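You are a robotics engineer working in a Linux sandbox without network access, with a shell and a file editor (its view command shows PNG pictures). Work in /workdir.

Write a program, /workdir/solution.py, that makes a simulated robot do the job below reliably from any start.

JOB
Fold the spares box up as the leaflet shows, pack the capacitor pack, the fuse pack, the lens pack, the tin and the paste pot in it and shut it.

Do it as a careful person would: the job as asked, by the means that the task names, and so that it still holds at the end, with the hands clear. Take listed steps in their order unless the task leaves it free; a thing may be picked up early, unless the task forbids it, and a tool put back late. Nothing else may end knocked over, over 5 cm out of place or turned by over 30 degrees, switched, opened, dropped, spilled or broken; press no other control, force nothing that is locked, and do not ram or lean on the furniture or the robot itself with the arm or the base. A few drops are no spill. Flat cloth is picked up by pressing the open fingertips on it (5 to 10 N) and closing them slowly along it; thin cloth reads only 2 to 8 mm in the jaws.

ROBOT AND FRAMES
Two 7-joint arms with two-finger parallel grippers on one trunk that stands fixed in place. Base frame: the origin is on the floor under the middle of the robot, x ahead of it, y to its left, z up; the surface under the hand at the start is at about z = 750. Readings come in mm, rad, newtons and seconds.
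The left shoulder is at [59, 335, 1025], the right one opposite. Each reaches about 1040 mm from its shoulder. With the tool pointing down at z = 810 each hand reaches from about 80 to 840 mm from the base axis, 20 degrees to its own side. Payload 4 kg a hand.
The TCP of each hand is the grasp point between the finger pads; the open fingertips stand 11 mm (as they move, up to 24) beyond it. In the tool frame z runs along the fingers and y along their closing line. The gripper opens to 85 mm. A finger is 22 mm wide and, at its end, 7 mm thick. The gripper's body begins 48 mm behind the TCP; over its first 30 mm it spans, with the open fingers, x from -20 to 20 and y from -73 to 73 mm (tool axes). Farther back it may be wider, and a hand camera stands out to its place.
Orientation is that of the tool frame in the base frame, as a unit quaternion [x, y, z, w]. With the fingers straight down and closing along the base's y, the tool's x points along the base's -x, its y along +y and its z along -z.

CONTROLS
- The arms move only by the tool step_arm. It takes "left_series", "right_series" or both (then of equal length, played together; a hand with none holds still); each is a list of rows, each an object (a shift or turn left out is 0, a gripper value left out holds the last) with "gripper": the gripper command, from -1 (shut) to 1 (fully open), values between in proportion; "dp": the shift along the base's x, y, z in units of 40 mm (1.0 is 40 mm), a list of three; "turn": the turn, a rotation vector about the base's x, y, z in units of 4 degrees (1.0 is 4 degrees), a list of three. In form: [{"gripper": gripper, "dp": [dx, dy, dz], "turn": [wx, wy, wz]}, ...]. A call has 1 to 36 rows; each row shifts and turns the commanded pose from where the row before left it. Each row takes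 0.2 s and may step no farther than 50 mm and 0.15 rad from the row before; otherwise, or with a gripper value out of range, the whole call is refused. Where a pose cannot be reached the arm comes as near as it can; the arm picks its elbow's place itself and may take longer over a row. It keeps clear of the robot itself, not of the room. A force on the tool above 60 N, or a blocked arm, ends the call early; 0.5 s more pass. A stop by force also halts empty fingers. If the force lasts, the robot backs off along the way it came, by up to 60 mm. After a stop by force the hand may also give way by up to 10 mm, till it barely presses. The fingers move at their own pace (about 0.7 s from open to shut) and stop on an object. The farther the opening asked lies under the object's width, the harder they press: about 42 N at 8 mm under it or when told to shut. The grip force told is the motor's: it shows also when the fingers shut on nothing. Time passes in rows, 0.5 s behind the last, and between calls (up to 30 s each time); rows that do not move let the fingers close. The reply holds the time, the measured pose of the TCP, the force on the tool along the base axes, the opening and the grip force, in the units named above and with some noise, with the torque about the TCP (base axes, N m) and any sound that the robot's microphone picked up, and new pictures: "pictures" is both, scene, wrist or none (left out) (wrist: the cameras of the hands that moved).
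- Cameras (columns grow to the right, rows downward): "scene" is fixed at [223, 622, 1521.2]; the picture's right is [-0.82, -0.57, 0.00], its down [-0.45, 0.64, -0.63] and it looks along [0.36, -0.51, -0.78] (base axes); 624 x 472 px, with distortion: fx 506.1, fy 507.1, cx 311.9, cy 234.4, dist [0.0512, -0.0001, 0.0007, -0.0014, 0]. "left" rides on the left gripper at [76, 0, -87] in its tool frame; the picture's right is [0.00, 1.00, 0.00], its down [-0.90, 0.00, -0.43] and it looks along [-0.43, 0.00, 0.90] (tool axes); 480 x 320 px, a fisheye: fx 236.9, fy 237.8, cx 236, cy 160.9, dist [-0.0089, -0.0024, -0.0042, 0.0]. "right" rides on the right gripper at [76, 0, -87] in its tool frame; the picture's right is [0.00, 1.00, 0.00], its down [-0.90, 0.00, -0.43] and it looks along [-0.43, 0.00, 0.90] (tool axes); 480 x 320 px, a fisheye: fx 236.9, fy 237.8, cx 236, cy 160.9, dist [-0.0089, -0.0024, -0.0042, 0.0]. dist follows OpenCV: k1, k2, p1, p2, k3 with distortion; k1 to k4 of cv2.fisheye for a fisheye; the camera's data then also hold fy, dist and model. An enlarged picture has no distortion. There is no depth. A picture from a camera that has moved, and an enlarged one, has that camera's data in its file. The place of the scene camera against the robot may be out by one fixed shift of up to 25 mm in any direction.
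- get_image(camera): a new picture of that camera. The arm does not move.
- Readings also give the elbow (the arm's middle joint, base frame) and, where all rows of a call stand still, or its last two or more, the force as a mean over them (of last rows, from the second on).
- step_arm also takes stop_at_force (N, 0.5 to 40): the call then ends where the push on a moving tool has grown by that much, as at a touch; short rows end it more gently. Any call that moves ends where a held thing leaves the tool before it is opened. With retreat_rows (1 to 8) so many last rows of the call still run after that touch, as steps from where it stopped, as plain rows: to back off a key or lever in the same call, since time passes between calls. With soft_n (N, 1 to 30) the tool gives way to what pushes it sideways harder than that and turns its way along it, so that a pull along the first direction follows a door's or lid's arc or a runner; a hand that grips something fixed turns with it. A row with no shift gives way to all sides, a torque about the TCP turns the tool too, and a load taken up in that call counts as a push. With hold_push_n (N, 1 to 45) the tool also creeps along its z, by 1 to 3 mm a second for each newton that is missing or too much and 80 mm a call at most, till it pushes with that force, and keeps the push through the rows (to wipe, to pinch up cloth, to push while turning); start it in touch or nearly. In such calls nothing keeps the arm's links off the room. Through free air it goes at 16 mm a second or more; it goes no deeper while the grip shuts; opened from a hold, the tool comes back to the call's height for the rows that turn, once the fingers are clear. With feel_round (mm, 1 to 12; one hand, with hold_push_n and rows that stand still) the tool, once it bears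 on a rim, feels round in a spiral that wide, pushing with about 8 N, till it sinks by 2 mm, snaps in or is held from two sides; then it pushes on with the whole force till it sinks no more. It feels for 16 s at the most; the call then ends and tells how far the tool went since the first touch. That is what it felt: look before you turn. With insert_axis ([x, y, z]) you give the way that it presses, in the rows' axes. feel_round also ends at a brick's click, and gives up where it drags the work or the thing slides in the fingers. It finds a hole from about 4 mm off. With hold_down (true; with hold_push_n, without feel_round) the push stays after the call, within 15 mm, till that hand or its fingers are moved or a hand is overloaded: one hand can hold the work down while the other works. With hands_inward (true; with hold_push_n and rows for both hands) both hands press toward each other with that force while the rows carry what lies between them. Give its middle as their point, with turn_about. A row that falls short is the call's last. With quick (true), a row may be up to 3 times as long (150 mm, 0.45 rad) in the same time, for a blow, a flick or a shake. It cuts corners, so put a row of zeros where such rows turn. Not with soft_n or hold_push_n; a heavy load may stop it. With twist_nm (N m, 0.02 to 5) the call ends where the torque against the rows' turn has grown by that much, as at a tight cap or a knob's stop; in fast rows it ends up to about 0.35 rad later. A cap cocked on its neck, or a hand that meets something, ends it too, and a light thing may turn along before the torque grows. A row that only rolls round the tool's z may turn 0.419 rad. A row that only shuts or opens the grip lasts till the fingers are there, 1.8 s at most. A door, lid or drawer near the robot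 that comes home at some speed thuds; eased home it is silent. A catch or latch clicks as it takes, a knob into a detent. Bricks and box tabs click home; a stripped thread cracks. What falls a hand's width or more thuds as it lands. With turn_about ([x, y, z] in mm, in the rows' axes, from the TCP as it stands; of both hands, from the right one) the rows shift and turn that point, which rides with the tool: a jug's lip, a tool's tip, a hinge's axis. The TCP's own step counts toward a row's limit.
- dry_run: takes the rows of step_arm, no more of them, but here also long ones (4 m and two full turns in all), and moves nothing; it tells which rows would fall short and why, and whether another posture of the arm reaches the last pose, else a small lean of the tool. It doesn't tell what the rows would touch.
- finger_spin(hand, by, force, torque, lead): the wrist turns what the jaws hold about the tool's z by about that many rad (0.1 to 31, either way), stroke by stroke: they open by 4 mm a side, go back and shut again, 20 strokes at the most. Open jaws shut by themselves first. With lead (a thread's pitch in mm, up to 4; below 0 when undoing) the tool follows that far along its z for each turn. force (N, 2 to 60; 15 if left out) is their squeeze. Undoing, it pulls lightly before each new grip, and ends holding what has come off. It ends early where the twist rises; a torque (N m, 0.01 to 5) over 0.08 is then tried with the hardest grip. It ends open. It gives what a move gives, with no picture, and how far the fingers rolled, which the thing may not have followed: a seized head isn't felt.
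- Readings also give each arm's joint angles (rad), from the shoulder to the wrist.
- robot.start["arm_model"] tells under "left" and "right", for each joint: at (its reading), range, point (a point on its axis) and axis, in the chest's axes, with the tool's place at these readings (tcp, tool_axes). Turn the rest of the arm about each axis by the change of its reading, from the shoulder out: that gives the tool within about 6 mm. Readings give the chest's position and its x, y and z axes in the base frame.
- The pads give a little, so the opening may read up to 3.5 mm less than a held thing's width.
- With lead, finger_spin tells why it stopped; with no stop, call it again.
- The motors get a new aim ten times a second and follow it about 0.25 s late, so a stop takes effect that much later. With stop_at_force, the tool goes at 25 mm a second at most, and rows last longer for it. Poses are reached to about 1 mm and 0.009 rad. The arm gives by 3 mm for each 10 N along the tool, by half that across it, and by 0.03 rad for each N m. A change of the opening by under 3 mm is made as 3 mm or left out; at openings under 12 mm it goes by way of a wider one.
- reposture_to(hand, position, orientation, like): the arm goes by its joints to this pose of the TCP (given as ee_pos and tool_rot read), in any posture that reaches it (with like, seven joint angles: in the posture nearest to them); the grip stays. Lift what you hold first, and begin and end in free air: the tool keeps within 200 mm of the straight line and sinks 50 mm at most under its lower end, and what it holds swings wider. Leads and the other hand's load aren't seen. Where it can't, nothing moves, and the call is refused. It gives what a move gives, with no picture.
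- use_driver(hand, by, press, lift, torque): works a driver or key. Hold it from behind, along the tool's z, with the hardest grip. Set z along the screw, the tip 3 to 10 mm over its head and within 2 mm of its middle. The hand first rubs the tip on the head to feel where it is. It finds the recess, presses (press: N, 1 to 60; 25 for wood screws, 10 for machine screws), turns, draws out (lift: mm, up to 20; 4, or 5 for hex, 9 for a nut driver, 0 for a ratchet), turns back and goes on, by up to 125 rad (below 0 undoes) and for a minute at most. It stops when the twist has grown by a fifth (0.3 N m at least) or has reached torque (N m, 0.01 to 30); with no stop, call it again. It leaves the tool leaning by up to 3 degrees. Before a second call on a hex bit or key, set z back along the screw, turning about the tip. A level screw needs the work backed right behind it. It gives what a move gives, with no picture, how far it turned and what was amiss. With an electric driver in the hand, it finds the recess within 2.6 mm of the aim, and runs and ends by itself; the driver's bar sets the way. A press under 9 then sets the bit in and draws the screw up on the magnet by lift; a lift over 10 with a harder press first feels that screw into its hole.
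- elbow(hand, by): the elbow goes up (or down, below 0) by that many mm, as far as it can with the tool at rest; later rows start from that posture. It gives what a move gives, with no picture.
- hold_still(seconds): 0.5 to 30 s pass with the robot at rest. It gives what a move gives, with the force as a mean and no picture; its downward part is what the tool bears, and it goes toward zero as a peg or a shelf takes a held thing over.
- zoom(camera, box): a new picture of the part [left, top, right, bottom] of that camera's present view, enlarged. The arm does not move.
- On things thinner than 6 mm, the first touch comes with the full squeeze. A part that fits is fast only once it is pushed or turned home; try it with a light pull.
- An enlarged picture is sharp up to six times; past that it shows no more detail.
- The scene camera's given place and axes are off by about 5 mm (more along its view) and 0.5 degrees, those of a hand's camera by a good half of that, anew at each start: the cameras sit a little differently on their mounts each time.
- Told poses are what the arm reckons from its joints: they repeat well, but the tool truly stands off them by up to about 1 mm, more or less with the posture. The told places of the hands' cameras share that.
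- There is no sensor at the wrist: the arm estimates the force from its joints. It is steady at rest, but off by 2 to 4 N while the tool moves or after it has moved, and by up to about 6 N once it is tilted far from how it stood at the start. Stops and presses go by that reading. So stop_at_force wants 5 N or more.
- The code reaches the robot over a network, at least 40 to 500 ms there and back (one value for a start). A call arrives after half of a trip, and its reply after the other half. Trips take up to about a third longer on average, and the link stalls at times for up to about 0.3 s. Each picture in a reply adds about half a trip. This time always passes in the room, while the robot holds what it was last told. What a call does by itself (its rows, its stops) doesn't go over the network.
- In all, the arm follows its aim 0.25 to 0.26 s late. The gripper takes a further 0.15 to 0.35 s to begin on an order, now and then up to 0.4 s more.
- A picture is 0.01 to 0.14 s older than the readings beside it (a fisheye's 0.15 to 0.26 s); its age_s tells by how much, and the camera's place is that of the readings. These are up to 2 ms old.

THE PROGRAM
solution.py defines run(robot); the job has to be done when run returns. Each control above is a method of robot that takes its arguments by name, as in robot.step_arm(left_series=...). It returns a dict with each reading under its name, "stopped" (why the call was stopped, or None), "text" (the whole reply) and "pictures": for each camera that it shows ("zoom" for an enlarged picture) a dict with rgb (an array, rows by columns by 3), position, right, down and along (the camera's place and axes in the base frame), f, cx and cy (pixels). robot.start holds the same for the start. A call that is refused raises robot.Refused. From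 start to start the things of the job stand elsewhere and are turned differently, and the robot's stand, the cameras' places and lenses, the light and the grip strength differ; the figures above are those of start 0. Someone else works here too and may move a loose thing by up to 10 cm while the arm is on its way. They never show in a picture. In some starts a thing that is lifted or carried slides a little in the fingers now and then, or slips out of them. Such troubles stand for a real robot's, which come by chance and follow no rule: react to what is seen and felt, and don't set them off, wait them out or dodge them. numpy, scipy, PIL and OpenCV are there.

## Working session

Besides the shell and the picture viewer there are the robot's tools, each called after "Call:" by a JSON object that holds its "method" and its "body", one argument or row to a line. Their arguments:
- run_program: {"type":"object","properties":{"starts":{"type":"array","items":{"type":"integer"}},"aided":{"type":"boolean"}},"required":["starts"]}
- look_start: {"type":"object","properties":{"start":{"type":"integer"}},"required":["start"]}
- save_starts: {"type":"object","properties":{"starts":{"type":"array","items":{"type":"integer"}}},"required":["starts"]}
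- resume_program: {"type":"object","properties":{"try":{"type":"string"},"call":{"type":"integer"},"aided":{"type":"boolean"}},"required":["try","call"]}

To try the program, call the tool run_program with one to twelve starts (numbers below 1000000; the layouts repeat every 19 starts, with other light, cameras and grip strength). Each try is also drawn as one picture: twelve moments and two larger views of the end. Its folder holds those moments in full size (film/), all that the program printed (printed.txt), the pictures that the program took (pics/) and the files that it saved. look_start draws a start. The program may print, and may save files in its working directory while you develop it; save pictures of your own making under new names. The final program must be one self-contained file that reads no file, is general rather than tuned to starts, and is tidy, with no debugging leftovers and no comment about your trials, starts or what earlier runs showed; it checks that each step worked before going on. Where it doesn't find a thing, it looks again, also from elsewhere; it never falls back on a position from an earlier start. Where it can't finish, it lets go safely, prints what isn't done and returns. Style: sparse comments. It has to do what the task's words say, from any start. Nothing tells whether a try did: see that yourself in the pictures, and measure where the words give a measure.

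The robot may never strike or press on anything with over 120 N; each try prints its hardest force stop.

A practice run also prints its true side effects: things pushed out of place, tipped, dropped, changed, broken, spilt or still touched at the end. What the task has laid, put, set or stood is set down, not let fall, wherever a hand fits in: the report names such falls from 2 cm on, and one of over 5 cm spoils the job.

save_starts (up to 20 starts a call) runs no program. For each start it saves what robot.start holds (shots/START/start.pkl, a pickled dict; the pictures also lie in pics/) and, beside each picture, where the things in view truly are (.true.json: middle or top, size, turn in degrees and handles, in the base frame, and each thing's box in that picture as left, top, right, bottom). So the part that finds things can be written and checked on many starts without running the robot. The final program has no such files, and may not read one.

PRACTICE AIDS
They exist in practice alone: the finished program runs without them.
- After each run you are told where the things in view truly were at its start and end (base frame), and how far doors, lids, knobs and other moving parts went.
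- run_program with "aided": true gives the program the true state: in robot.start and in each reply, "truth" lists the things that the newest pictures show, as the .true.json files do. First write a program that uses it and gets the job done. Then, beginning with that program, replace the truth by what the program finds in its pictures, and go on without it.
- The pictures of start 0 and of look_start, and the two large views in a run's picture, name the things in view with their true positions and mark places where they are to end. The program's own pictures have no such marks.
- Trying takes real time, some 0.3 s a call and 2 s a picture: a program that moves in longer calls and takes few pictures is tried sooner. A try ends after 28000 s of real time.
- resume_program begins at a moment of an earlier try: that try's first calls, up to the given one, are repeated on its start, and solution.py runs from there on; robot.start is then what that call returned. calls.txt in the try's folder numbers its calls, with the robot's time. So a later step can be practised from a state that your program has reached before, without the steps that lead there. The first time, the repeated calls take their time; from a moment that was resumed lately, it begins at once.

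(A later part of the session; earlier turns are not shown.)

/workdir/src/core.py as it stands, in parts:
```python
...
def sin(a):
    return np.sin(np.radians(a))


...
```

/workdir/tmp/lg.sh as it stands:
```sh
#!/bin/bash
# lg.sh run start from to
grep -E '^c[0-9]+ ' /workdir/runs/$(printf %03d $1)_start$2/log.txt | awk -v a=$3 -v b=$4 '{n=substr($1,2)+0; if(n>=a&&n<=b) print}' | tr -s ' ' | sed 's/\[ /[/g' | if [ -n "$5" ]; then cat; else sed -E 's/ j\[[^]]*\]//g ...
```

View /workdir/tmp/a.png

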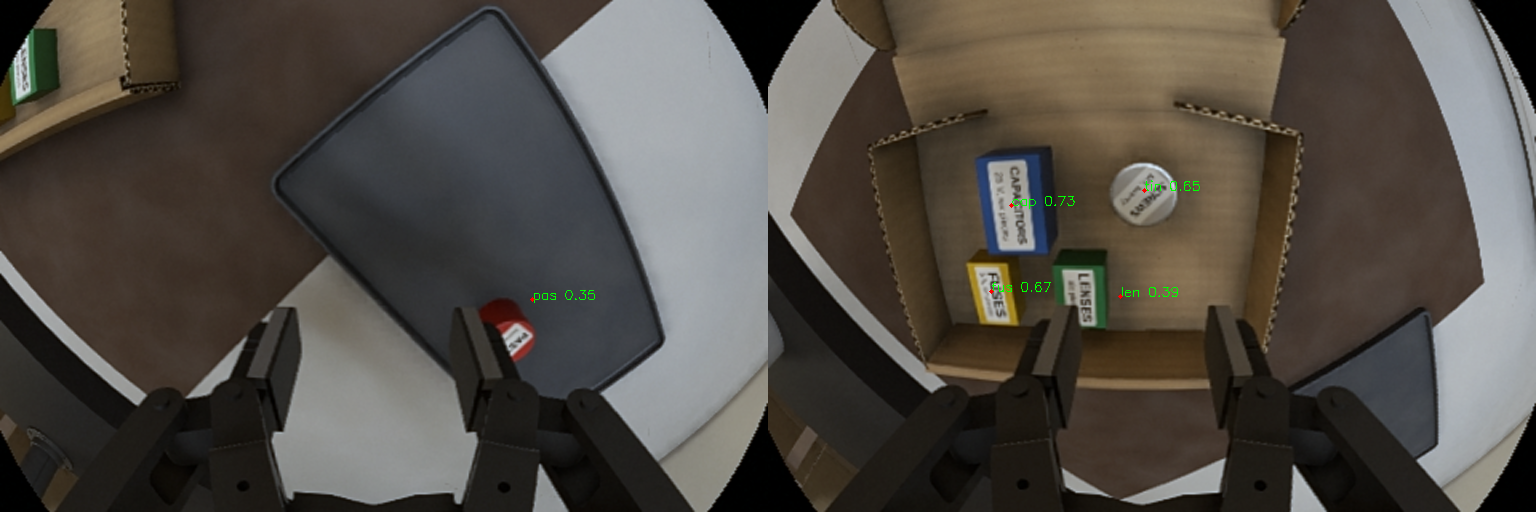

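Call:
{"method": "run_program", "body": {
  "starts": [1,2,3,4,6,7,8,10,11,13],
  "aided": true
}}

```text
start 1: the program ran to its end; ended at 848 s after 448 calls; force stops 0; side effects: none; picture: runs/046_start1/film.png
truly, at the start (base frame, mm): spares box middle [515.0, 3.0, 752.0], turned 12.0 degrees; capacitor pack middle [471.0, -404.0, 767.0], turned 168.0 degrees; spares box inside top [515.0, 5.0, 753.0], turned 12.0 degrees; fuse pack middle [528.0, -241.0, 764.0], turned 175.0 degrees; lens pack middle [454.0, -315.0, 765.0], turned 166.0 degrees; tin middle [520.0, -326.0, 764.0], turned 177.0 degrees; paste pot middle [460.0, -230.0, 766.0], turned 177.0 degrees; spares box left side middle [394.0, -23.0, 752.0], turned to 0.0 degrees (shut 90.0, open 0.0); spares box left back ear middle [374.0, 68.0, 752.0], turned to 0.0 degrees (shut 90.0, open 0.0); spares box left front ear middle [415.0, -118.0, 752.0], turned to -0.0 degrees (shut 90.0, open 0.0); spares box back wall middle [495.0, 95.0, 752.0], turned to -0.0 degrees (shut 90.0, open 0.0); spares box left lid wing middle [365.0, 161.0, 752.0], turned to 0.0 degrees (shut 90.0, open 0.0); spares box front wall middle [535.0, -89.0, 752.0], turned to -0.0 degrees (shut 90.0, open 0.0); spares box wall top middle [541.0, -114.0, 752.0], turned to -0.0 degrees (shut 90.0, open 0.0); spares box lid middle [477.0, 182.0, 752.0], turned to -0.0 degrees (shut 90.0, open 0.0); spares box inner wall middle [546.0, -139.0, 752.0], turned to 0.0 degrees (shut 90.0, open 0.0)
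truly, at the end (base frame, mm): spares box inside top [476.0, 84.0, 753.0], turned -11.0 degrees; black parts tray middle [484.0, -320.0, 755.0], turned 171.0 degrees; yellow cloth middle [704.0, 422.0, 772.0], its own corners [[594.0, 391.0, 751.0], [718.0, 385.0, 751.0], [748.0, 502.0, 751.0], [675.0, 368.0, 772.0]], 18% lying open; spares box back wall middle [489.0, 154.0, 774.0], turned to 87.2 degrees (shut 90.0, open 0.0); spares box wall top middle [462.0, 15.0, 797.0], turned to 88.4 degrees (shut 90.0, open 0.0)
truly, parts that move: spares box left side turns from 90 (shut) to 0 (open) degrees: 0 at the start, 0 to 158.2 on the way, 90.4 at the end; spares box left back ear turns from 90 (shut) to 0 (open) degrees: 0 at the start, -70.3 to 162.1 on the way, 89.4 at the end; spares box left front ear turns from 90 (shut) to 0 (open) degrees: -0 at the start, -70.3 to 158.8 on the way, 89.6 at the end; spares box back wall turns from 90 (shut) to 0 (open) degrees: -0 at the start, -0.1 to 90.6 on the way, 87.2 at the end; spares box left lid wing turns from 90 (shut) to 0 (open) degrees: 0 at the start, -0.1 to 157.9 on the way, 92.4 at the end; spares box front wall turns from 90 (shut) to 0 (open) degrees: -0 at the start, -0 to 90.6 on the way, 89.4 at the end; spares box wall top turns from 90 (shut) to 0 (open) degrees: -0 at the start, -0 to 99 on the way, 88.4 at the end; spares box lid turns from 90 (shut) to 0 (open) degrees: -0 at the start, -0.1 to 93.2 on the way, 93.2 at the end

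start 2: the program ran to its end; ended at 671 s after 402 calls; force stops 0; side effects: none; picture: runs/046_start2/film.png
truly, at the start (base frame, mm): spares box middle [338.0, 40.0, 752.0], turned -99.0 degrees; capacitor pack middle [492.0, -219.0, 767.0], turned -62.0 degrees; spares box inside top [340.0, 40.0, 753.0], turned -99.0 degrees; fuse pack middle [330.0, -279.0, 764.0], turned -55.0 degrees; lens pack middle [435.0, -289.0, 765.0], turned -64.0 degrees; tin middle [401.0, -232.0, 764.0], turned -53.0 degrees; paste pot middle [365.0, -339.0, 766.0], turned -53.0 degrees; black parts tray middle [419.0, -263.0, 755.0], turned -59.0 degrees; spares box lid middle [519.0, 13.0, 752.0], turned to -0.0 degrees (shut 90.0, open 0.0); spares box lid flap middle [603.0, 0.0, 752.0], turned to 0.0 degrees (shut 90.0, open 0.0); spares box left lid wing middle [539.0, 125.0, 752.0], turned to 0.0 degrees (shut 90.0, open 0.0); spares box back wall middle [431.0, 26.0, 752.0], turned to -0.0 degrees (shut 90.0, open 0.0); spares box right lid wing middle [505.0, -101.0, 752.0], turned to 0.0 degrees (shut 90.0, open 0.0); spares box left back ear middle [449.0, 148.0, 752.0], turned to 0.0 degrees (shut 90.0, open 0.0); spares box right back ear middle [412.0, -97.0, 752.0], turned to 0.0 degrees (shut 90.0, open 0.0); leaflet middle [833.0, -111.0, 883.0], turned -97.0 degrees
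truly, at the end (base frame, mm): spares box inside top [475.0, 84.0, 753.0], turned -11.0 degrees; black parts tray middle [419.0, -263.0, 755.0], turned -59.0 degrees; yellow cloth middle [654.0, 422.0, 772.0], its own corners [[544.0, 391.0, 751.0], [668.0, 385.0, 751.0], [698.0, 502.0, 751.0], [625.0, 368.0, 772.0]], 18% lying open; spares box left back ear middle [412.0, 164.0, 774.0], turned to 89.3 degrees (shut 90.0, open 0.0); spares box back wall middle [488.0, 154.0, 774.0], turned to 87.1 degrees (shut 90.0, open 0.0); spares box wall top middle [462.0, 15.0, 797.0], turned to 83.0 degrees (shut 90.0, open 0.0)
truly, parts that move: spares box lid turns from 90 (shut) to 0 (open) degrees: -0 at the start, -0.1 to 92.3 on the way, 92.2 at the end; spares box lid flap turns from 90 (shut) to 0 (open) degrees: 0 at the start, -0.7 to 100.3 on the way, 85.7 at the end; spares box left lid wing turns from 90 (shut) to 0 (open) degrees: 0 at the start, 0 to 156.9 on the way, 90.8 at the end; spares box back wall turns from 90 (shut) to 0 (open) degrees: -0 at the start, -0.3 to 90.6 on the way, 87.1 at the end; spares box right lid wing turns from 90 (shut) to 0 (open) degrees: 0 at the start, 0 to 152.6 on the way, 88.5 at the end; spares box left back ear turns from 90 (shut) to 0 (open) degrees: 0 at the start, -68.4 to 158.4 on the way, 89.3 at the end; spares box right back ear turns from 90 (shut) to 0 (open) degrees: 0 at the start, -70.4 to 162.6 on the way, 89.4 at the end; spares box left side turns from 90 (shut) to 0 (open) degrees: 0 at the start, 0 to 157.5 on the way, 89.3 at the end

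start 3: the program ran to its end; ended at 672 s after 401 calls; force stops 0; side effects: none; picture: runs/046_start3/film.png
truly, at the start (base frame, mm): spares box middle [343.0, 129.0, 752.0], turned -94.0 degrees; capacitor pack middle [403.0, -184.0, 767.0], turned 104.0 degrees; spares box inside top [344.0, 129.0, 753.0], turned -94.0 degrees; fuse pack middle [575.0, -163.0, 764.0], turned 111.0 degrees; lens pack middle [475.0, -129.0, 765.0], turned 102.0 degrees; tin middle [495.0, -193.0, 764.0], turned 113.0 degrees; paste pot middle [554.0, -97.0, 766.0], turned 113.0 degrees; spares box lid middle [525.0, 115.0, 752.0], turned to 0.0 degrees (shut 90.0, open 0.0); spares box lid flap middle [610.0, 108.0, 752.0], turned to 0.0 degrees (shut 90.0, open 0.0); spares box right lid wing middle [519.0, 1.0, 752.0], turned to 0.0 degrees (shut 90.0, open 0.0); spares box back wall middle [437.0, 122.0, 752.0], turned to -0.0 degrees (shut 90.0, open 0.0); spares box right back ear middle [426.0, -2.0, 752.0], turned to 0.0 degrees (shut 90.0, open 0.0); spares box left lid wing middle [537.0, 228.0, 752.0], turned to 0.0 degrees (shut 90.0, open 0.0); spares box left back ear middle [446.0, 245.0, 752.0], turned to 0.0 degrees (shut 90.0, open 0.0); spares box right side middle [333.0, 5.0, 752.0], turned to 0.0 degrees (shut 90.0, open 0.0); leaflet middle [825.0, 142.0, 883.0], turned -109.0 degrees
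truly, at the end (base frame, mm): spares box inside top [461.0, 120.0, 753.0], turned -15.0 degrees; black parts tray middle [484.0, -159.0, 755.0], turned 107.0 degrees; yellow cloth middle [654.0, 522.0, 772.0], its own corners [[544.0, 491.0, 751.0], [667.0, 486.0, 751.0], [698.0, 603.0, 751.0], [625.0, 468.0, 772.0]], 18% lying open; spares box back wall middle [479.0, 188.0, 774.0], turned to 87.3 degrees (shut 90.0, open 0.0); spares box left side middle [363.0, 145.0, 774.0], turned to 90.1 degrees (shut 90.0, open 0.0); spares box lid middle [462.0, 125.0, 794.0], turned to 95.0 degrees (shut 90.0, open 0.0)
truly, parts that move: spares box lid turns from 90 (shut) to 0 (open) degrees: 0 at the start, 0 to 95 on the way, 95 at the end; spares box lid flap turns from 90 (shut) to 0 (open) degrees: 0 at the start, -0.9 to 98.7 on the way, 83.6 at the end; spares box right lid wing turns from 90 (shut) to 0 (open) degrees: 0 at the start, 0 to 155.3 on the way, 90.6 at the end; spares box back wall turns from 90 (shut) to 0 (open) degrees: -0 at the start, -0.5 to 90.6 on the way, 87.3 at the end; spares box right back ear turns from 90 (shut) to 0 (open) degrees: 0 at the start, -72.6 to 160.9 on the way, 89.4 at the end; spares box left lid wing turns from 90 (shut) to 0 (open) degrees: 0 at the start, 0 to 156.6 on the way, 90.7 at the end; spares box left back ear turns from 90 (shut) to 0 (open) degrees: 0 at the start, -72.7 to 162.9 on the way, 89.4 at the end; spares box right side turns from 90 (shut) to 0 (open) degrees: 0 at the start, 0 to 158.9 on the way, 89.5 at the end

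start 4: the program ran to its end; ended at 442 s after 234 calls; force stops 0; side effects: none; picture: runs/046_start4/film.png
truly, at the start (base frame, mm): spares box middle [565.0, 217.0, 752.0], turned -49.0 degrees; capacitor pack middle [625.0, -63.0, 767.0], turned -16.0 degrees; spares box inside top [566.0, 219.0, 753.0], turned -49.0 degrees; fuse pack middle [555.0, -221.0, 764.0], turned -9.0 degrees; lens pack middle [635.0, -153.0, 765.0], turned -18.0 degrees; tin middle [570.0, -137.0, 764.0], turned -7.0 degrees; paste pot middle [622.0, -237.0, 766.0], turned -7.0 degrees; spares box front wall middle [494.0, 156.0, 752.0], turned to -0.0 degrees (shut 90.0, open 0.0); spares box wall top middle [474.0, 139.0, 752.0], turned to 0.0 degrees (shut 90.0, open 0.0); spares box inner wall middle [455.0, 122.0, 752.0], turned to 0.0 degrees (shut 90.0, open 0.0); spares box right front ear middle [573.0, 60.0, 752.0], turned to -0.0 degrees (shut 90.0, open 0.0); spares box right side middle [646.0, 123.0, 752.0], turned to -0.0 degrees (shut 90.0, open 0.0); spares box left front ear middle [411.0, 248.0, 752.0], turned to 0.0 degrees (shut 90.0, open 0.0); spares box left side middle [484.0, 311.0, 752.0], turned to 0.0 degrees (shut 90.0, open 0.0); spares box back wall middle [636.0, 279.0, 752.0], turned to 0.0 degrees (shut 90.0, open 0.0); spares box right back ear middle [717.0, 185.0, 752.0], turned to 0.0 degrees (shut 90.0, open 0.0)
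truly, at the end (base frame, mm): spares box middle [491.0, 76.0, 752.0], turned -23.0 degrees; capacitor pack middle [648.0, -108.0, 767.0], turned -20.0 degrees; spares box inside top [492.0, 77.0, 753.0], turned -23.0 degrees; fuse pack middle [567.0, -260.0, 764.0], turned -14.0 degrees; lens pack middle [652.0, -198.0, 765.0], turned -22.0 degrees; tin middle [588.0, -178.0, 764.0], turned -12.0 degrees; paste pot middle [634.0, -281.0, 766.0], turned -11.0 degrees; spares box left lid wing middle [460.0, 292.0, 752.0], turned to 0.0 degrees (shut 90.0, open 0.0); spares box left back ear middle [420.0, 203.0, 774.0], turned to -35.0 degrees (shut 90.0, open 0.0); spares box lid flap middle [597.0, 322.0, 752.0], turned to 0.0 degrees (shut 90.0, open 0.0); black parts tray middle [623.0, -189.0, 755.0], turned -17.0 degrees; spares box lid middle [563.0, 244.0, 752.0], turned to -0.1 degrees (shut 90.0, open 0.0); spares box wall top middle [453.0, -16.0, 790.0], turned to 55.7 degrees (shut 90.0, open 0.0); spares box inner wall middle [459.0, 0.0, 808.0], turned to 29.6 degrees (shut 90.0, open 0.0); spares box front wall middle [458.0, -3.0, 769.0], turned to 50.6 degrees (shut 90.0, open 0.0); spares box left side middle [399.0, 115.0, 774.0], turned to 91.4 degrees (shut 90.0, open 0.0)
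truly, parts that move: spares box front wall turns from 90 (shut) to 0 (open) degrees: -0 at the start, -0 to 90.5 on the way, 50.6 at the end; spares box wall top turns from 90 (shut) to 0 (open) degrees: 0 at the start, 0 to 99.2 on the way, 55.7 at the end; spares box inner wall turns from 90 (shut) to 0 (open) degrees: 0 at the start, 0 to 57.8 on the way, 29.6 at the end; spares box right front ear turns from 90 (shut) to 0 (open) degrees: -0 at the start, -74.2 to 159.1 on the way, 88.4 at the end; spares box right side turns from 90 (shut) to 0 (open) degrees: -0 at the start, -0 to 159.4 on the way, 91.6 at the end; spares box left front ear turns from 90 (shut) to 0 (open) degrees: 0 at the start, -65.8 to 158.6 on the way, 88.4 at the end; spares box left side turns from 90 (shut) to 0 (open) degrees: 0 at the start, 0 to 156.7 on the way, 91.4 at the end; spares box back wall turns from 90 (shut) to 0 (open) degrees: 0 at the start, -0.3 to 0.2 on the way, 0.1 at the end
Stopped: stopped in row 8 (right hand): the arm was blocked (upper arm on something outside); the commanded pose is now the measured one. Not done: putting the tabs in their slots, folding the back ears in, raising the back wall, folding the wings and the flap, packing the capacitor pack, packing the fuse pack, packing the lens pack, packing the tin, packing the paste pot, checking the packing, shutting the lid

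start 6: the program ran to its end; ended at 932 s after 520 calls; force stops 0; side effects: none; picture: runs/046_start6/film.png
truly, at the start (base frame, mm): spares box middle [476.0, 196.0, 752.0], turned -31.0 degrees; capacitor pack middle [591.0, -153.0, 767.0], turned -105.0 degrees; spares box inside top [477.0, 197.0, 753.0], turned -31.0 degrees; fuse pack middle [431.0, -89.0, 764.0], turned -98.0 degrees; lens pack middle [502.0, -166.0, 765.0], turned -107.0 degrees; tin middle [515.0, -101.0, 764.0], turned -96.0 degrees; paste pot middle [417.0, -156.0, 766.0], turned -96.0 degrees; spares box back wall middle [526.0, 276.0, 752.0], turned to -0.0 degrees (shut 90.0, open 0.0); black parts tray middle [508.0, -136.0, 755.0], turned -102.0 degrees; spares box right side middle [582.0, 131.0, 752.0], turned to -0.0 degrees (shut 90.0, open 0.0); spares box front wall middle [427.0, 116.0, 752.0], turned to -0.0 degrees (shut 90.0, open 0.0); spares box left side middle [370.0, 261.0, 752.0], turned to 0.0 degrees (shut 90.0, open 0.0); spares box right back ear middle [631.0, 211.0, 752.0], turned to 0.0 degrees (shut 90.0, open 0.0); spares box left back ear middle [420.0, 341.0, 752.0], turned to 0.0 degrees (shut 90.0, open 0.0); spares box wall top middle [414.0, 94.0, 752.0], turned to 0.0 degrees (shut 90.0, open 0.0); spares box lid middle [572.0, 352.0, 752.0], turned to -0.0 degrees (shut 90.0, open 0.0)
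truly, at the end (base frame, mm): spares box middle [467.0, 162.0, 752.0], turned -41.0 degrees; spares box inside top [468.0, 164.0, 753.0], turned -41.0 degrees; spares box left back ear middle [455.0, 264.0, 774.0], turned to 89.3 degrees (shut 90.0, open 0.0); spares box left lid wing middle [396.0, 229.0, 787.0], turned to 90.2 degrees (shut 90.0, open 0.0); spares box left side middle [390.0, 229.0, 774.0], turned to 89.1 degrees (shut 90.0, open 0.0); black parts tray middle [508.0, -136.0, 755.0], turned -102.0 degrees; spares box back wall middle [515.0, 217.0, 774.0], turned to 86.6 degrees (shut 90.0, open 0.0); spares box lid middle [472.0, 168.0, 804.0], turned to 87.1 degrees (shut 90.0, open 0.0); yellow cloth middle [704.0, 522.0, 772.0], its own corners [[594.0, 491.0, 751.0], [718.0, 485.0, 751.0], [748.0, 602.0, 751.0], [675.0, 468.0, 772.0]], 18% lying open; spares box lid flap middle [426.0, 115.0, 793.0], turned to 81.8 degrees (shut 90.0, open 0.0)
truly, parts that move: spares box back wall turns from 90 (shut) to 0 (open) degrees: -0 at the start, -0 to 90.6 on the way, 86.6 at the end; spares box right side turns from 90 (shut) to 0 (open) degrees: -0 at the start, -0 to 159.3 on the way, 90.4 at the end; spares box front wall turns from 90 (shut) to 0 (open) degrees: -0 at the start, -0 to 90.5 on the way, 39 at the end; spares box left side turns from 90 (shut) to 0 (open) degrees: 0 at the start, 0 to 157.3 on the way, 89.1 at the end; spares box right back ear turns from 90 (shut) to 0 (open) degrees: 0 at the start, -74 to 161.8 on the way, 89.3 at the end; spares box left back ear turns from 90 (shut) to 0 (open) degrees: 0 at the start, -67.7 to 163.5 on the way, 89.3 at the end; spares box wall top turns from 90 (shut) to 0 (open) degrees: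 0 at the start, 0 to 99 on the way, 55.8 at the end; spares box lid turns from 90 (shut) to 0 (open) degrees: -0 at the start, -0.1 to 87.4 on the way, 87.1 at the end
Stopped: the lid did not stay shut. Not done: shutting the lid

start 7: the program ran to its end; ended at 398 s after 229 calls; force stops 0; side effects: none; picture: runs/046_start7/film.png
truly, at the start (base frame, mm): spares box middle [541.0, 219.0, 752.0], turned -67.0 degrees; capacitor pack middle [548.0, -220.0, 767.0], turned 122.0 degrees; spares box inside top [542.0, 220.0, 753.0], turned -67.0 degrees; fuse pack middle [705.0, -146.0, 764.0], turned 129.0 degrees; lens pack middle [600.0, -145.0, 765.0], turned 120.0 degrees; tin middle [639.0, -200.0, 764.0], turned 131.0 degrees; paste pot middle [665.0, -90.0, 766.0], turned 131.0 degrees; spares box right side middle [588.0, 104.0, 752.0], turned to 0.0 degrees (shut 90.0, open 0.0); spares box right front ear middle [499.0, 67.0, 752.0], turned to -0.0 degrees (shut 90.0, open 0.0); spares box front wall middle [454.0, 183.0, 752.0], turned to -0.0 degrees (shut 90.0, open 0.0); black parts tray middle [618.0, -170.0, 755.0], turned 125.0 degrees; spares box wall top middle [430.0, 173.0, 752.0], turned to 0.0 degrees (shut 90.0, open 0.0); spares box inner wall middle [406.0, 163.0, 752.0], turned to 0.0 degrees (shut 90.0, open 0.0); spares box right back ear middle [675.0, 141.0, 752.0], turned to 0.0 degrees (shut 90.0, open 0.0); spares box back wall middle [628.0, 255.0, 752.0], turned to 0.0 degrees (shut 90.0, open 0.0); spares box left side middle [493.0, 334.0, 752.0], turned to 0.0 degrees (shut 90.0, open 0.0)
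truly, at the end (base frame, mm): spares box middle [476.0, 80.0, 752.0], turned -15.0 degrees; capacitor pack middle [548.0, -220.0, 767.0], turned 122.0 degrees; spares box inside top [477.0, 81.0, 753.0], turned -15.0 degrees; fuse pack middle [705.0, -146.0, 764.0], turned 129.0 degrees; lens pack middle [600.0, -145.0, 765.0], turned 120.0 degrees; tin middle [639.0, -200.0, 764.0], turned 131.0 degrees; paste pot middle [665.0, -90.0, 766.0], turned 131.0 degrees; spares box left lid wing middle [413.0, 289.0, 752.0], turned to -0.0 degrees (shut 90.0, open 0.0); spares box lid flap middle [544.0, 339.0, 752.0], turned to 0.0 degrees (shut 90.0, open 0.0); spares box lid middle [522.0, 257.0, 752.0], turned to -0.1 degrees (shut 90.0, open 0.0); spares box left back ear middle [385.0, 194.0, 774.0], turned to -40.7 degrees (shut 90.0, open 0.0); black parts tray middle [618.0, -170.0, 755.0], turned 125.0 degrees; spares box wall top middle [451.0, -16.0, 790.0], turned to 55.6 degrees (shut 90.0, open 0.0); spares box inner wall middle [456.0, 0.0, 808.0], turned to 29.2 degrees (shut 90.0, open 0.0); spares box back wall middle [500.0, 171.0, 752.0], turned to 0.1 degrees (shut 90.0, open 0.0); spares box front wall middle [455.0, -3.0, 769.0], turned to 50.7 degrees (shut 90.0, open 0.0)
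truly, parts that move: spares box right side turns from 90 (shut) to 0 (open) degrees: 0 at the start, 0 to 160 on the way, 91.6 at the end; spares box right front ear turns from 90 (shut) to 0 (open) degrees: -0 at the start, -76.1 to 157.1 on the way, 88.4 at the end; spares box front wall turns from 90 (shut) to 0 (open) degrees: -0 at the start, -0 to 90.5 on the way, 50.7 at the end; spares box wall top turns from 90 (shut) to 0 (open) degrees: 0 at the start, 0 to 99.2 on the way, 55.6 at the end; spares box inner wall turns from 90 (shut) to 0 (open) degrees: 0 at the start, 0 to 57.4 on the way, 29.2 at the end; spares box right back ear turns from 90 (shut) to 0 (open) degrees: 0 at the start, -76.1 to 0.1 on the way, -41.7 at the end; spares box back wall turns from 90 (shut) to 0 (open) degrees: 0 at the start, -0.6 to 0.2 on the way, 0.1 at the end; spares box left side turns from 90 (shut) to 0 (open) degrees: 0 at the start, 0 to 159.5 on the way, 91.7 at the end
Stopped: stopped in row 8 (right hand): the arm was blocked (upper arm on something outside); the commanded pose is now the measured one. Not done: putting the tabs in their slots, folding the back ears in, raising the back wall, folding the wings and the flap, packing the capacitor pack, packing the fuse pack, packing the lens pack, packing the tin, packing the paste pot, checking the packing, shutting the lid

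start 8: the program ran to its end; ended at 671 s after 396 calls; force stops 0; side effects: none; picture: runs/046_start8/film.png
truly, at the start (base frame, mm): spares box middle [543.0, 195.0, 752.0], turned -102.0 degrees; capacitor pack middle [461.0, -104.0, 767.0], turned 93.0 degrees; spares box inside top [545.0, 195.0, 753.0], turned -102.0 degrees; fuse pack middle [634.0, -116.0, 764.0], turned 100.0 degrees; lens pack middle [542.0, -63.0, 765.0], turned 91.0 degrees; tin middle [550.0, -130.0, 764.0], turned 102.0 degrees; paste pot middle [626.0, -47.0, 766.0], turned 102.0 degrees; black parts tray middle [546.0, -94.0, 755.0], turned 96.0 degrees; spares box front wall middle [451.0, 214.0, 752.0], turned to -0.0 degrees (shut 90.0, open 0.0); spares box wall top middle [426.0, 220.0, 752.0], turned to -0.0 degrees (shut 90.0, open 0.0); spares box left front ear middle [474.0, 336.0, 752.0], turned to -0.0 degrees (shut 90.0, open 0.0); spares box inner wall middle [401.0, 225.0, 752.0], turned to 0.0 degrees (shut 90.0, open 0.0); spares box left side middle [569.0, 317.0, 752.0], turned to 0.0 degrees (shut 90.0, open 0.0); spares box right side middle [518.0, 74.0, 752.0], turned to 0.0 degrees (shut 90.0, open 0.0); spares box right back ear middle [610.0, 55.0, 752.0], turned to 0.0 degrees (shut 90.0, open 0.0); spares box right front ear middle [423.0, 94.0, 752.0], turned to -0.0 degrees (shut 90.0, open 0.0)
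truly, at the end (base frame, mm): spares box inside top [464.0, 155.0, 753.0], turned -16.0 degrees; spares box back wall middle [483.0, 223.0, 774.0], turned to 87.1 degrees (shut 90.0, open 0.0); spares box left lid wing middle [372.0, 184.0, 780.0], turned to 91.8 degrees (shut 90.0, open 0.0); spares box left side middle [366.0, 181.0, 774.0], turned to 89.4 degrees (shut 90.0, open 0.0); spares box lid middle [466.0, 160.0, 797.0], turned to 92.3 degrees (shut 90.0, open 0.0); black parts tray middle [550.0, -98.0, 755.0], turned 96.0 degrees
truly, parts that move: spares box front wall turns from 90 (shut) to 0 (open) degrees: -0 at the start, -0 to 90.6 on the way, 89.5 at the end; spares box wall top turns from 90 (shut) to 0 (open) degrees: -0 at the start, -0 to 99.2 on the way, 83.5 at the end; spares box left front ear turns from 90 (shut) to 0 (open) degrees: -0 at the start, -72.9 to 156.9 on the way, 89.6 at the end; spares box inner wall turns from 90 (shut) to 0 (open) degrees: 0 at the start, 0 to 110 on the way, 97 at the end; spares box left side turns from 90 (shut) to 0 (open) degrees: 0 at the start, 0 to 159 on the way, 89.4 at the end; spares box right side turns from 90 (shut) to 0 (open) degrees: 0 at the start, 0 to 159.4 on the way, 89.8 at the end; spares box right back ear turns from 90 (shut) to 0 (open) degrees: 0 at the start, -74.2 to 161.4 on the way, 89.3 at the end; spares box right front ear turns from 90 (shut) to 0 (open) degrees: -0 at the start, -74.2 to 158 on the way, 89.6 at the end

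start 10: the program ran to its end; ended at 826 s after 455 calls; force stops 0; side effects: none; picture: runs/046_start10/film.png
truly, at the start (base frame, mm): spares box middle [509.0, 153.0, 752.0], turned -91.0 degrees; capacitor pack middle [701.0, -226.0, 767.0], turned -133.0 degrees; spares box inside top [511.0, 153.0, 753.0], turned -91.0 degrees; fuse pack middle [591.0, -93.0, 764.0], turned -126.0 degrees; lens pack middle [616.0, -195.0, 765.0], turned -135.0 degrees; tin middle [659.0, -144.0, 764.0], turned -124.0 degrees; paste pot middle [546.0, -145.0, 766.0], turned -124.0 degrees; spares box back wall middle [604.0, 152.0, 752.0], turned to -0.0 degrees (shut 90.0, open 0.0); spares box right side middle [508.0, 29.0, 752.0], turned to 0.0 degrees (shut 90.0, open 0.0); spares box front wall middle [415.0, 155.0, 752.0], turned to -0.0 degrees (shut 90.0, open 0.0); spares box right back ear middle [601.0, 28.0, 752.0], turned to 0.0 degrees (shut 90.0, open 0.0); spares box wall top middle [389.0, 155.0, 752.0], turned to -0.0 degrees (shut 90.0, open 0.0); spares box right front ear middle [411.0, 31.0, 752.0], turned to -0.0 degrees (shut 90.0, open 0.0); spares box left side middle [511.0, 277.0, 752.0], turned to 0.0 degrees (shut 90.0, open 0.0); spares box lid middle [693.0, 151.0, 752.0], turned to -0.0 degrees (shut 90.0, open 0.0); spares box inner wall middle [364.0, 155.0, 752.0], turned to -0.0 degrees (shut 90.0, open 0.0)
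truly, at the end (base frame, mm): spares box inside top [504.0, 129.0, 753.0], turned -5.0 degrees; spares box back wall middle [510.0, 200.0, 774.0], turned to 87.2 degrees (shut 90.0, open 0.0); black parts tray middle [645.0, -190.0, 755.0], turned -130.0 degrees; spares box left lid wing middle [408.0, 139.0, 779.0], turned to 91.5 degrees (shut 90.0, open 0.0); spares box left side middle [403.0, 136.0, 774.0], turned to 90.1 degrees (shut 90.0, open 0.0); spares box lid middle [505.0, 134.0, 796.0], turned to 93.0 degrees (shut 90.0, open 0.0)
truly, parts that move: spares box back wall turns from 90 (shut) to 0 (open) degrees: -0 at the start, -0.4 to 90.6 on the way, 87.2 at the end; spares box right side turns from 90 (shut) to 0 (open) degrees: 0 at the start, 0 to 159 on the way, 89.2 at the end; spares box front wall turns from 90 (shut) to 0 (open) degrees: -0 at the start, -0 to 90.5 on the way, 89.5 at the end; spares box right back ear turns from 90 (shut) to 0 (open) degrees: 0 at the start, -72.9 to 157.3 on the way, 89.4 at the end; spares box wall top turns from 90 (shut) to 0 (open) degrees: -0 at the start, -0 to 99 on the way, 83.3 at the end; spares box right front ear turns from 90 (shut) to 0 (open) degrees: -0 at the start, -72.9 to 159.8 on the way, 89.6 at the end; spares box left side turns from 90 (shut) to 0 (open) degrees: 0 at the start, 0 to 159.3 on the way, 90.1 at the end; spares box lid turns from 90 (shut) to 0 (open) degrees: -0 at the start, -0.1 to 93 on the way, 93 at the end

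start 11: the program ran to its end; ended at 646 s after 396 calls; force stops 0; side effects: none; picture: runs/046_start11/film.png
truly, at the start (base frame, mm): spares box middle [546.0, 248.0, 752.0], turned 14.0 degrees; capacitor pack middle [478.0, -234.0, 767.0], turned -176.0 degrees; spares box inside top [546.0, 250.0, 753.0], turned 14.0 degrees; fuse pack middle [489.0, -62.0, 764.0], turned -169.0 degrees; lens pack middle [438.0, -153.0, 765.0], turned -178.0 degrees; tin middle [504.0, -146.0, 764.0], turned -167.0 degrees; paste pot middle [421.0, -70.0, 766.0], turned -167.0 degrees; black parts tray middle [468.0, -150.0, 755.0], turned -173.0 degrees; spares box left side middle [425.0, 219.0, 752.0], turned to -0.0 degrees (shut 90.0, open 0.0); spares box left front ear middle [448.0, 125.0, 752.0], turned to -0.0 degrees (shut 90.0, open 0.0); spares box left back ear middle [404.0, 310.0, 752.0], turned to 0.0 degrees (shut 90.0, open 0.0); spares box front wall middle [568.0, 157.0, 752.0], turned to -0.0 degrees (shut 90.0, open 0.0); spares box wall top middle [574.0, 131.0, 752.0], turned to 0.0 degrees (shut 90.0, open 0.0); spares box inner wall middle [580.0, 107.0, 752.0], turned to 0.0 degrees (shut 90.0, open 0.0); spares box back wall middle [524.0, 340.0, 752.0], turned to 0.0 degrees (shut 90.0, open 0.0); spares box left lid wing middle [391.0, 402.0, 752.0], turned to 0.0 degrees (shut 90.0, open 0.0)
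truly, at the end (base frame, mm): spares box inside top [457.0, 172.0, 753.0], turned -40.0 degrees; black parts tray middle [468.0, -150.0, 755.0], turned -173.0 degrees; spares box left side middle [379.0, 237.0, 774.0], turned to 89.1 degrees (shut 90.0, open 0.0); spares box back wall middle [503.0, 226.0, 774.0], turned to 87.1 degrees (shut 90.0, open 0.0); spares box lid middle [461.0, 176.0, 797.0], turned to 92.3 degrees (shut 90.0, open 0.0); yellow cloth middle [704.0, 572.0, 772.0], its own corners [[594.0, 541.0, 751.0], [717.0, 536.0, 751.0], [748.0, 653.0, 751.0], [675.0, 518.0, 772.0]], 18% lying open; spares box wall top middle [412.0, 119.0, 797.0], turned to 83.7 degrees (shut 90.0, open 0.0); spares box lid flap middle [417.0, 125.0, 780.0], turned to 85.7 degrees (shut 90.0, open 0.0)
truly, parts that move: spares box left side turns from 90 (shut) to 0 (open) degrees: -0 at the start, -0 to 155.3 on the way, 89.1 at the end; spares box left front ear turns from 90 (shut) to 0 (open) degrees: -0 at the start, -61.2 to 154.1 on the way, 89.6 at the end; spares box left back ear turns from 90 (shut) to 0 (open) degrees: 0 at the start, -61.2 to 159.5 on the way, 89.3 at the end; spares box front wall turns from 90 (shut) to 0 (open) degrees: -0 at the start, -0 to 90.6 on the way, 89.5 at the end; spares box wall top turns from 90 (shut) to 0 (open) degrees: 0 at the start, 0 to 98.8 on the way, 83.7 at the end; spares box inner wall turns from 90 (shut) to 0 (open) degrees: 0 at the start, 0 to 109.1 on the way, 96.8 at the end; spares box back wall turns from 90 (shut) to 0 (open) degrees: 0 at the start, -0.3 to 90.6 on the way, 87.1 at the end; spares box left lid wing turns from 90 (shut) to 0 (open) degrees: 0 at the start, 0 to 157.8 on the way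, 91.3 at the end

start 13: the program ran to its end; ended at 763 s after 395 calls; force stops 0; side effects: none; picture: runs/046_start13/film.png
truly, at the start (base frame, mm): spares box middle [453.0, 224.0, 752.0], turned -14.0 degrees; capacitor pack middle [484.0, -84.0, 767.0], turned 8.0 degrees; spares box inside top [453.0, 226.0, 753.0], turned -14.0 degrees; fuse pack middle [487.0, -257.0, 764.0], turned 15.0 degrees; lens pack middle [531.0, -162.0, 765.0], turned 6.0 degrees; tin middle [465.0, -175.0, 764.0], turned 17.0 degrees; paste pot middle [555.0, -244.0, 766.0], turned 17.0 degrees; spares box right side middle [573.0, 193.0, 752.0], turned to -0.0 degrees (shut 90.0, open 0.0); spares box back wall middle [476.0, 315.0, 752.0], turned to 0.0 degrees (shut 90.0, open 0.0); spares box front wall middle [429.0, 133.0, 752.0], turned to 0.0 degrees (shut 90.0, open 0.0); spares box right back ear middle [596.0, 284.0, 752.0], turned to 0.0 degrees (shut 90.0, open 0.0); spares box right front ear middle [549.0, 100.0, 752.0], turned to -0.0 degrees (shut 90.0, open 0.0); spares box wall top middle [423.0, 108.0, 752.0], turned to 0.0 degrees (shut 90.0, open 0.0); spares box inner wall middle [417.0, 83.0, 752.0], turned to 0.0 degrees (shut 90.0, open 0.0); spares box left side middle [332.0, 255.0, 752.0], turned to 0.0 degrees (shut 90.0, open 0.0); spares box lid middle [498.0, 402.0, 752.0], turned to -0.0 degrees (shut 90.0, open 0.0)
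truly, at the end (base frame, mm): spares box inside top [445.0, 154.0, 753.0], turned -16.0 degrees; black parts tray middle [501.0, -168.0, 755.0], turned 11.0 degrees; spares box back wall middle [465.0, 222.0, 774.0], turned to 87.1 degrees (shut 90.0, open 0.0); yellow cloth middle [654.0, 572.0, 772.0], its own corners [[544.0, 541.0, 751.0], [668.0, 535.0, 751.0], [698.0, 652.0, 751.0], [625.0, 518.0, 772.0]], 18% lying open; spares box left lid wing middle [354.0, 183.0, 780.0], turned to 93.2 degrees (shut 90.0, open 0.0); spares box left side middle [347.0, 181.0, 774.0], turned to 90.3 degrees (shut 90.0, open 0.0); spares box lid middle [447.0, 159.0, 797.0], turned to 92.3 degrees (shut 90.0, open 0.0)
truly, parts that move: spares box right side turns from 90 (shut) to 0 (open) degrees: -0 at the start, -0 to 158.9 on the way, 90.4 at the end; spares box back wall turns from 90 (shut) to 0 (open) degrees: 0 at the start, -0.3 to 90.6 on the way, 87.1 at the end; spares box front wall turns from 90 (shut) to 0 (open) degrees: 0 at the start, 0 to 90.6 on the way, 89.5 at the end; spares box right back ear turns from 90 (shut) to 0 (open) degrees: 0 at the start, -72.4 to 162.3 on the way, 89.4 at the end; spares box right front ear turns from 90 (shut) to 0 (open) degrees: -0 at the start, -72.5 to 160.2 on the way, 89.6 at the end; spares box wall top turns from 90 (shut) to 0 (open) degrees: 0 at the start, 0 to 99.2 on the way, 83.3 at the end; spares box inner wall turns from 90 (shut) to 0 (open) degrees: 0 at the start, 0 to 108.8 on the way, 97.2 at the end; spares box left side turns from 90 (shut) to 0 (open) degrees: 0 at the start, 0 to 158.6 on the way, 90.3 at the end
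```

```bash
cd /workdir; cp solution.py runs/sol_046.py; cat > tmp/tr.sh <<'E'
#!/bin/bash
# tr.sh run : troubles and notable notes by start
for d in /workdir/runs/$(printf %03d $1)_start*; do echo "== ${d##*_} $(grep -E '^[a-z_]+.* s[0-9]+ c' $d/out.txt | sed -n 6p | sed 's/.* at //')"
awk '/^[a-z]/{step=$1} /TROUBLE|CLEAR|leant|stopped|thud|crack|EASE -[0-9][0-9]/{print "  " step, $0}' $d/out.txt | grep -v "stop_at_force\|push .*grew\|touch" | sed "s/; the commanded pose is now the measured one//" | tr -s ' ' | cut -c1-${2:-170} | head -${3:-8}; done
E
chmod +x tmp/tr.sh; tmp/tr.sh 46
```

```text
== start1 [470.  82.] -10
 pack['capacitor note c293 t562: ['stopped in row 17 (right hand): the held thing left the tool']
 pack['capacitor TROUBLE c298: the capacitor pack slipped out
== start10 [495. 105.] -5
 lock_front note c145 t270: ['the right upper arm leant on something, up to 64 N', 'hardest press of base, trunk or arm so far: 61 N', 'stopped in row 4 (right hand): the
 lock_front TROUBLE c145: stopped in row 4 (right hand): the arm was blocked (upper arm on something outside); the commanded p
 lock_front note c146 t272: ['the right upper arm leant on something, up to 27 N', 'hardest press of base, trunk or arm so far: 61 N']
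 lock_front note c175 t329: ['the right upper arm leant on something, up to 63 N', 'hardest press of base, trunk or arm so far: 62 N', 'stopped in row 4 (right hand): the
 lock_front TROUBLE c175: stopped in row 4 (right hand): the arm was blocked (upper arm on something outside); the commanded p
 lock_front note c176 t331: ['the right upper arm leant on something, up to 15 N', 'hardest press of base, trunk or arm so far: 62 N']
== start11 [452. 169.] -40
== start13 [439. 153.] -16
== start2 [470.  81.] -10
== start3 [456. 120.] -15
 new EASE -16 right at 4 of 5 find_box 819
== start4 [490.  75.] -24
 new EASE -14 right at 4 of 5 find_box 819
 lock_front note c148 t273: ['the right upper arm leant on something, up to 39 N', 'hardest press of base, trunk or arm so far: 31 N', 'stopped in row 8 (right hand): the
 lock_front TROUBLE c148: stopped in row 8 (right hand): the arm was blocked (upper arm on something outside); the commanded p
 lock_front note c177 t328: ['the right upper arm leant on something, up to 43 N', 'hardest press of base, trunk or arm so far: 31 N', 'stopped in row 8 (right hand): the
 lock_front TROUBLE c177: stopped in row 8 (right hand): the arm was blocked (upper arm on something outside); the commanded p
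 lock_front note c204 t381: ['the right upper arm leant on something, up to 38 N', 'hardest press of base, trunk or arm so far: 35 N', 'stopped in row 8 (right hand): the
 lock_front TROUBLE c204: stopped in row 8 (right hand): the arm was blocked (upper arm on something outside); the commanded p
 lock_front note c231 t434: ['the right upper arm leant on something, up to 39 N', 'hardest press of base, trunk or arm so far: 35 N', 'stopped in row 8 (right hand): the
== start6 [452. 154.] -40
 shut_lid TROUBLE c397: the lid did not stay shut
 shut_lid CLEAR -0 at 1 of 2 shut_lid 1260
 shut_lid CLEAR -11 at 0 of 10 shut_lid 1261
 shut_lid TROUBLE c438: the lid did not stay shut
 shut_lid CLEAR -1 at 1 of 2 shut_lid 1260
 shut_lid CLEAR -12 at 0 of 10 shut_lid 1261
 shut_lid TROUBLE c477: the lid did not stay shut
 shut_lid CLEAR -1 at 1 of 2 shut_lid 1260
== start7 [475.  79.] -15
 lock_front note c145 t247: ['the right upper arm leant on something, up to 56 N', 'hardest press of base, trunk or arm so far: 41 N', 'stopped in row 8 (right hand): the
 lock_front TROUBLE c145: stopped in row 8 (right hand): the arm was blocked (upper arm on something outside); the commanded p
 lock_front note c173 t297: ['the right upper arm leant on something, up to 46 N', 'hardest press of base, trunk or arm so far: 44 N', 'stopped in row 8 (right hand): the
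 lock_front TROUBLE c173: stopped in row 8 (right hand): the arm was blocked (upper arm on something outside); the commanded p
 lock_front note c174 t298: ['the right upper arm leant on something, up to 11 N', 'hardest press of base, trunk or arm so far: 44 N']
 lock_front note c199 t344: ['the right upper arm leant on something, up to 50 N', 'hardest press of base, trunk or arm so far: 44 N', 'stopped in row 8 (right hand): the
 lock_front TROUBLE c199: stopped in row 8 (right hand): the arm was blocked (upper arm on something outside); the commanded p
 lock_front note c200 t345: ['the right upper arm leant on something, up to 10 N', 'hardest press of base, trunk or arm so far: 44 N']
== start8 [460. 153.] -16
```

```bash
cd /workdir && for s in 1 2 3 4 6 7 8 10 11 13; do c=$(grep -m1 '^lock_front' runs/046_start$s/out.txt | sed 's/.* c\([0-9]*\) .*/\1/'); echo "== $s"; tmp/lg.sh 46 $s $((c+2)) $((c+10)) j | cut -d'|' -f2 | sed 's/.*j//' | awk '{printf "%s,%s,%s,%s | ", $2,$3,$5,$6}'; echo; done
```

```text
== 1
35,19,-13,59 | 35,19,-13,59 | 65,-59,-52,-6 | 78,-67,-44,-12 | 57,-50,-58,-2 | 48,26,-25,52 | 50,25,-25,50 | 49,25,-26,48 | 49,25,-25,48 | 
== 2
35,19,-13,58 | 35,19,-13,58 | 67,-61,-54,-9 | 80,-69,-47,-14 | 58,-52,-64,-4 | 48,27,-25,52 | 49,27,-26,50 | 49,27,-28,48 | 49,27,-27,49 | 
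== 3
36,21,-14,59 | 36,21,-14,59 | 70,-65,-40,-22 | 81,-70,-30,-27 | 62,-58,-51,-17 | 51,32,-30,55 | 52,31,-31,53 | 51,31,-32,51 | 51,31,-31,51 | 
== 4
34,19,-12,58 | 34,19,-12,58 | 49,-58,-45,-15 | 38,-54,-51,-4 | 38,-54,-50,-4 | 4,-12,1,69 | 4,-12,1,69 | 31,-10,5,86 | 31,-10,5,86 | 
== 6
35,19,-13,59 | 35,19,-13,59 | 46,-23,-16,-48 | 52,-23,-11,-60 | 43,-20,-21,-31 | 52,26,-25,56 | 53,26,-25,54 | 52,25,-26,52 | 51,25,-25,52 | 
== 7
34,13,-9,57 | 34,13,-9,57 | 48,-52,-49,0 | 36,-45,-50,12 | 36,-45,-50,12 | 4,-15,1,69 | 4,-15,1,69 | 31,-13,6,86 | 31,-13,6,86 | 
== 8
37,8,-6,61 | 37,8,-6,61 | 64,-58,-22,-19 | 74,-63,-14,-26 | 57,-49,-31,-13 | 51,24,-22,55 | 53,23,-23,54 | 52,23,-23,52 | 52,23,-23,52 | 
== 10
40,18,-13,63 | 40,18,-13,63 | 58,-43,-53,14 | 65,-51,-54,10 | 51,-46,-54,20 | 51,-46,-54,20 | 4,-14,1,70 | 4,-14,1,70 | 31,-12,6,86 | 
== 11
36,14,-9,59 | 36,14,-9,59 | 45,-17,-11,-46 | 51,-18,-8,-58 | 43,-15,-17,-29 | 51,20,-19,55 | 53,20,-19,53 | 52,19,-19,51 | 52,19,-19,52 | 
== 13
36,20,-13,60 | 36,20,-13,60 | 67,-63,-31,-27 | 77,-67,-21,-32 | 60,-56,-41,-20 | 51,31,-29,56 | 52,30,-29,54 | 52,30,-30,52 | 51,30,-29,52 | 
```

```bash
cd /workdir && cat > tmp/el.py <<'E'
import sys,re,glob,numpy as np,collections
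ext=collections.defaultdict(list)
for d in sorted(glob.glob('/workdir/runs/%03d_start*'%int(sys.argv[1]))):
    step=''
    for l in open(d+'/log.txt'):
        if re.match(r'## [a-z_]+\S* .*s\d+ c',l): step=re.split(r'[ \[]',l)[1]
        js=re.findall(r'j\[([^]]*)\]',l)
        if len(js)==2 and l[0]=='c':
            for h,j,m in zip('LR',js,(1,-1)):
                q=np.radians([float(x) for x in j.split()]); y=m*335+420.8*np.sin(q[1])*np.sin(-m*q[0])
                ext[h,step].append((round(abs(y)),d.split('start')[1],l.split()[0]))
for k,v in ext.items():
    best={}
    for y,s,c in v: best[s]=max(best.get(s,(0,)),(y,c))
    top=sorted(((y,s,c) for s,(y,c) in best.items()),reverse=True)
    if top[0][0]>470: print(k,' '.join('%d(%s,%s)'%t for t in top[:int(sys.argv[2]) if len(sys.argv)>2 else 4]))
E
python3 tmp/el.py 46 10; grep -E "^(lock_front|seat|fold_ear\[-1, 1|lift_back|fold_tuck|shut|check)|#|note|TROUBLE" runs/046_start6/out.txt | sed -n '/^lock_front/,/TROUBLE/p' | grep -v "out of reach" | cut -c1-150 | head -60
```

```text
('L', 'slide_to_site') 484(4,c44) 366(13,c43) 340(8,c46) 339(10,c45) 338(11,c42) 331(7,c47) 319(6,c47) 293(3,c43) 268(2,c44) 242(1,c52)
('R', 'lock_front') 523(2,c144) 522(1,c146) 477(3,c151) 440(10,c145) 437(7,c199) 428(4,c231) 420(13,c143) 419(8,c147) 162(6,c151) 148(11,c146)
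lock_front s8 c145 t269 at [452. 156.] -40
   #15 c148 r q0.82 mv [3.9 0.8] -0.1 err [1.1 0.7] -0.7  (0.1s)
   #16 c159 r q0.95,0.95 mv [-0.1 -1.5] 0.6 err [ 0.8 -0.9] -0.0 fw 93/90 wt 80/70 iw 100/108 (0.2s)
seat_tabs s9 c159 t292 at [455. 153.] -40
   #17 c165 rl q0.95 mv [-0.9  0. ] -0.1 err [-0.1 -1. ] -0.1 wt 80/70 iw 100/107 (0.2s)
fold_ear[-1, 1] s10 c169 t307 at [454. 154.] -40
   #18 c172 l q0.88 mv [ 0.2 -0.5] 0.1 err [ 0.2 -1.5] -0.0 wt 80/71 iw 100/106 (0.1s)
   #19 c177 l q0.95,0.97 mv [-0.7  0.1] -0.1 err [-0.8 -1.6] -0.1 wt 80/71 iw 100/105 be- 83/84 (0.3s)
   #20 c180 l q0.87 mv [0.9 1.3] -0.0 err [ 0.1 -0.3] -0.1 wt 80/71 (0.1s)
   #21 c185 l q0.90,0.90 mv [-0.2  0.1] -0.0 err [-0.2 -0.5] -0.2 wt 80/71 be+ 83/84 (0.3s)
lift_back s12 c185 t336 at [455. 154.] -40
   #22 c191 rl q0.95 mv [-0.8  0.2] 0.0 err [-1.1 -0.2] -0.1 wt 80/71 (0.2s)
   #23 c207 l q0.76,0.86 mv [-0.3 -6.7] -0.6 err [-2.4 -7.7] 0.4 fw 93/52 iw 100/63 bw 21/31 l 6 be- 87/84 (0.2s)
fold_tuck[('wing', -1)] s13 c207 t368 at [450. 150.] -40
   #24 c212 rl q0.83 mv [-0.3  6.9] -1.0 err [-2.9 -0.8] -0.7 bw 21/31 (0.2s)
   #25 c221 l q0.93,0.95 mv [0.4 0.9] 0.1 err [-1.9 -0.3] -0.0 b 20/30 bw 19/28 l 0/2 (0.3s)
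   #26 c224 l q0.95 mv [0.2 0.1] 0.0 err [-1.7 -0.2] 0.0 bw 19/28 (0.1s)
   #27 c236 l q1.00,0.98 mv [0.6 1.1] 0.1 err [-1.9  0.2] 0.1 bw 19/28 w- 91/92 (0.3s)
fold_tuck[('wing', 1)] s14 c236 t413 at [456. 156.] -41
   #28 c239 l q1.00 mv [-0.5  1.3] -0.6 err [-2.4  1.5] -0.5 bw 19/28 (0.1s)
   #29 c251 l q0.94,0.96 mv [-0.3 -0.3] 0.1 err [-2.7  1.3] -0.4 bw 19/28 w+ 92/90 (0.2s)
fold_tuck['flap'] s15 c251 t443 at [457. 157.] -41
   #30 c254 l q0.93 mv [1.  0.1] 0.5 err [-1.7  1.3] 0.1 bw 19/28 (0.2s)
   #31 c269 lr q0.88,0.86 mv [ 0.2 -6. ] -0.1 err [-0.9 -4. ] -0.3 b 0 wt 80/55 iw 100/62 l 7/2 f 40/48 (0.7s)
   #32 c286 lr q0.78 mv [-0.2 -6. ] 0.1 err [ -1.2 -10. ] -0.1 fw 93/52 wt 80/55 iw 100/62 f 40/48 (0.2s)
   #33 c305 lr q0.79 mv [ 0.6 -0.7] 0.0 err [ -0.5 -10.8] -0.1 fw 93/52 wt 80/55 iw 100/62 f 40/48 (0.3s)
   #34 c324 lr q0.79 mv [ 0.6 -0.9] 0.1 err [ -0.3 -11.3] -0.1 fw 93/50 wt 80/52 iw 100/63 f 40/48 (0.3s)
   #35 c343 lr q0.75 mv [-0.4  0.9] -0.1 err [ -0.7 -10.5] -0.2 fw 93/47 wt 80/56 iw 100/63 f 40/48 (0.2s)
   #36 c362 lr q0.76 mv [ 0.2 -0. ] 0.1 err [ -0.5 -10.5] -0.1 fw 93/47 wt 80/56 iw 100/63 f 40/48 (0.2s)
check_packing s21 c370 t646 at [450. 146.] -41
   #37 c374 lr q0.83 mv [-0.7  1.8] -0.1 err [-1.2 -8.6] -0.2 fw 93/47 wt 80/56 iw 100/63 f 40/48 (0.2s)
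shut_lid s22 c375 t652 at [450. 148.] -41
   #38 c379 rl q0.58,0.69 mv [-0.3  8.1] -0.0 err [-1.6 -0.5] 0.1 fw 93/47 wt 80/56 iw 100/63 f 40/48 (0.6s)
   #39 c397 lr q0.56,0.53,0.71,0.70 mv [ 0.9 -4.7] 0.0 err [-0.3 -6.3] -0.2 fw 93/40 wt 80/56 iw 100/62 bw 82/87 l 91/87 f 86/82 (1.3s)
  TROUBLE c397: the lid did not stay shut
```

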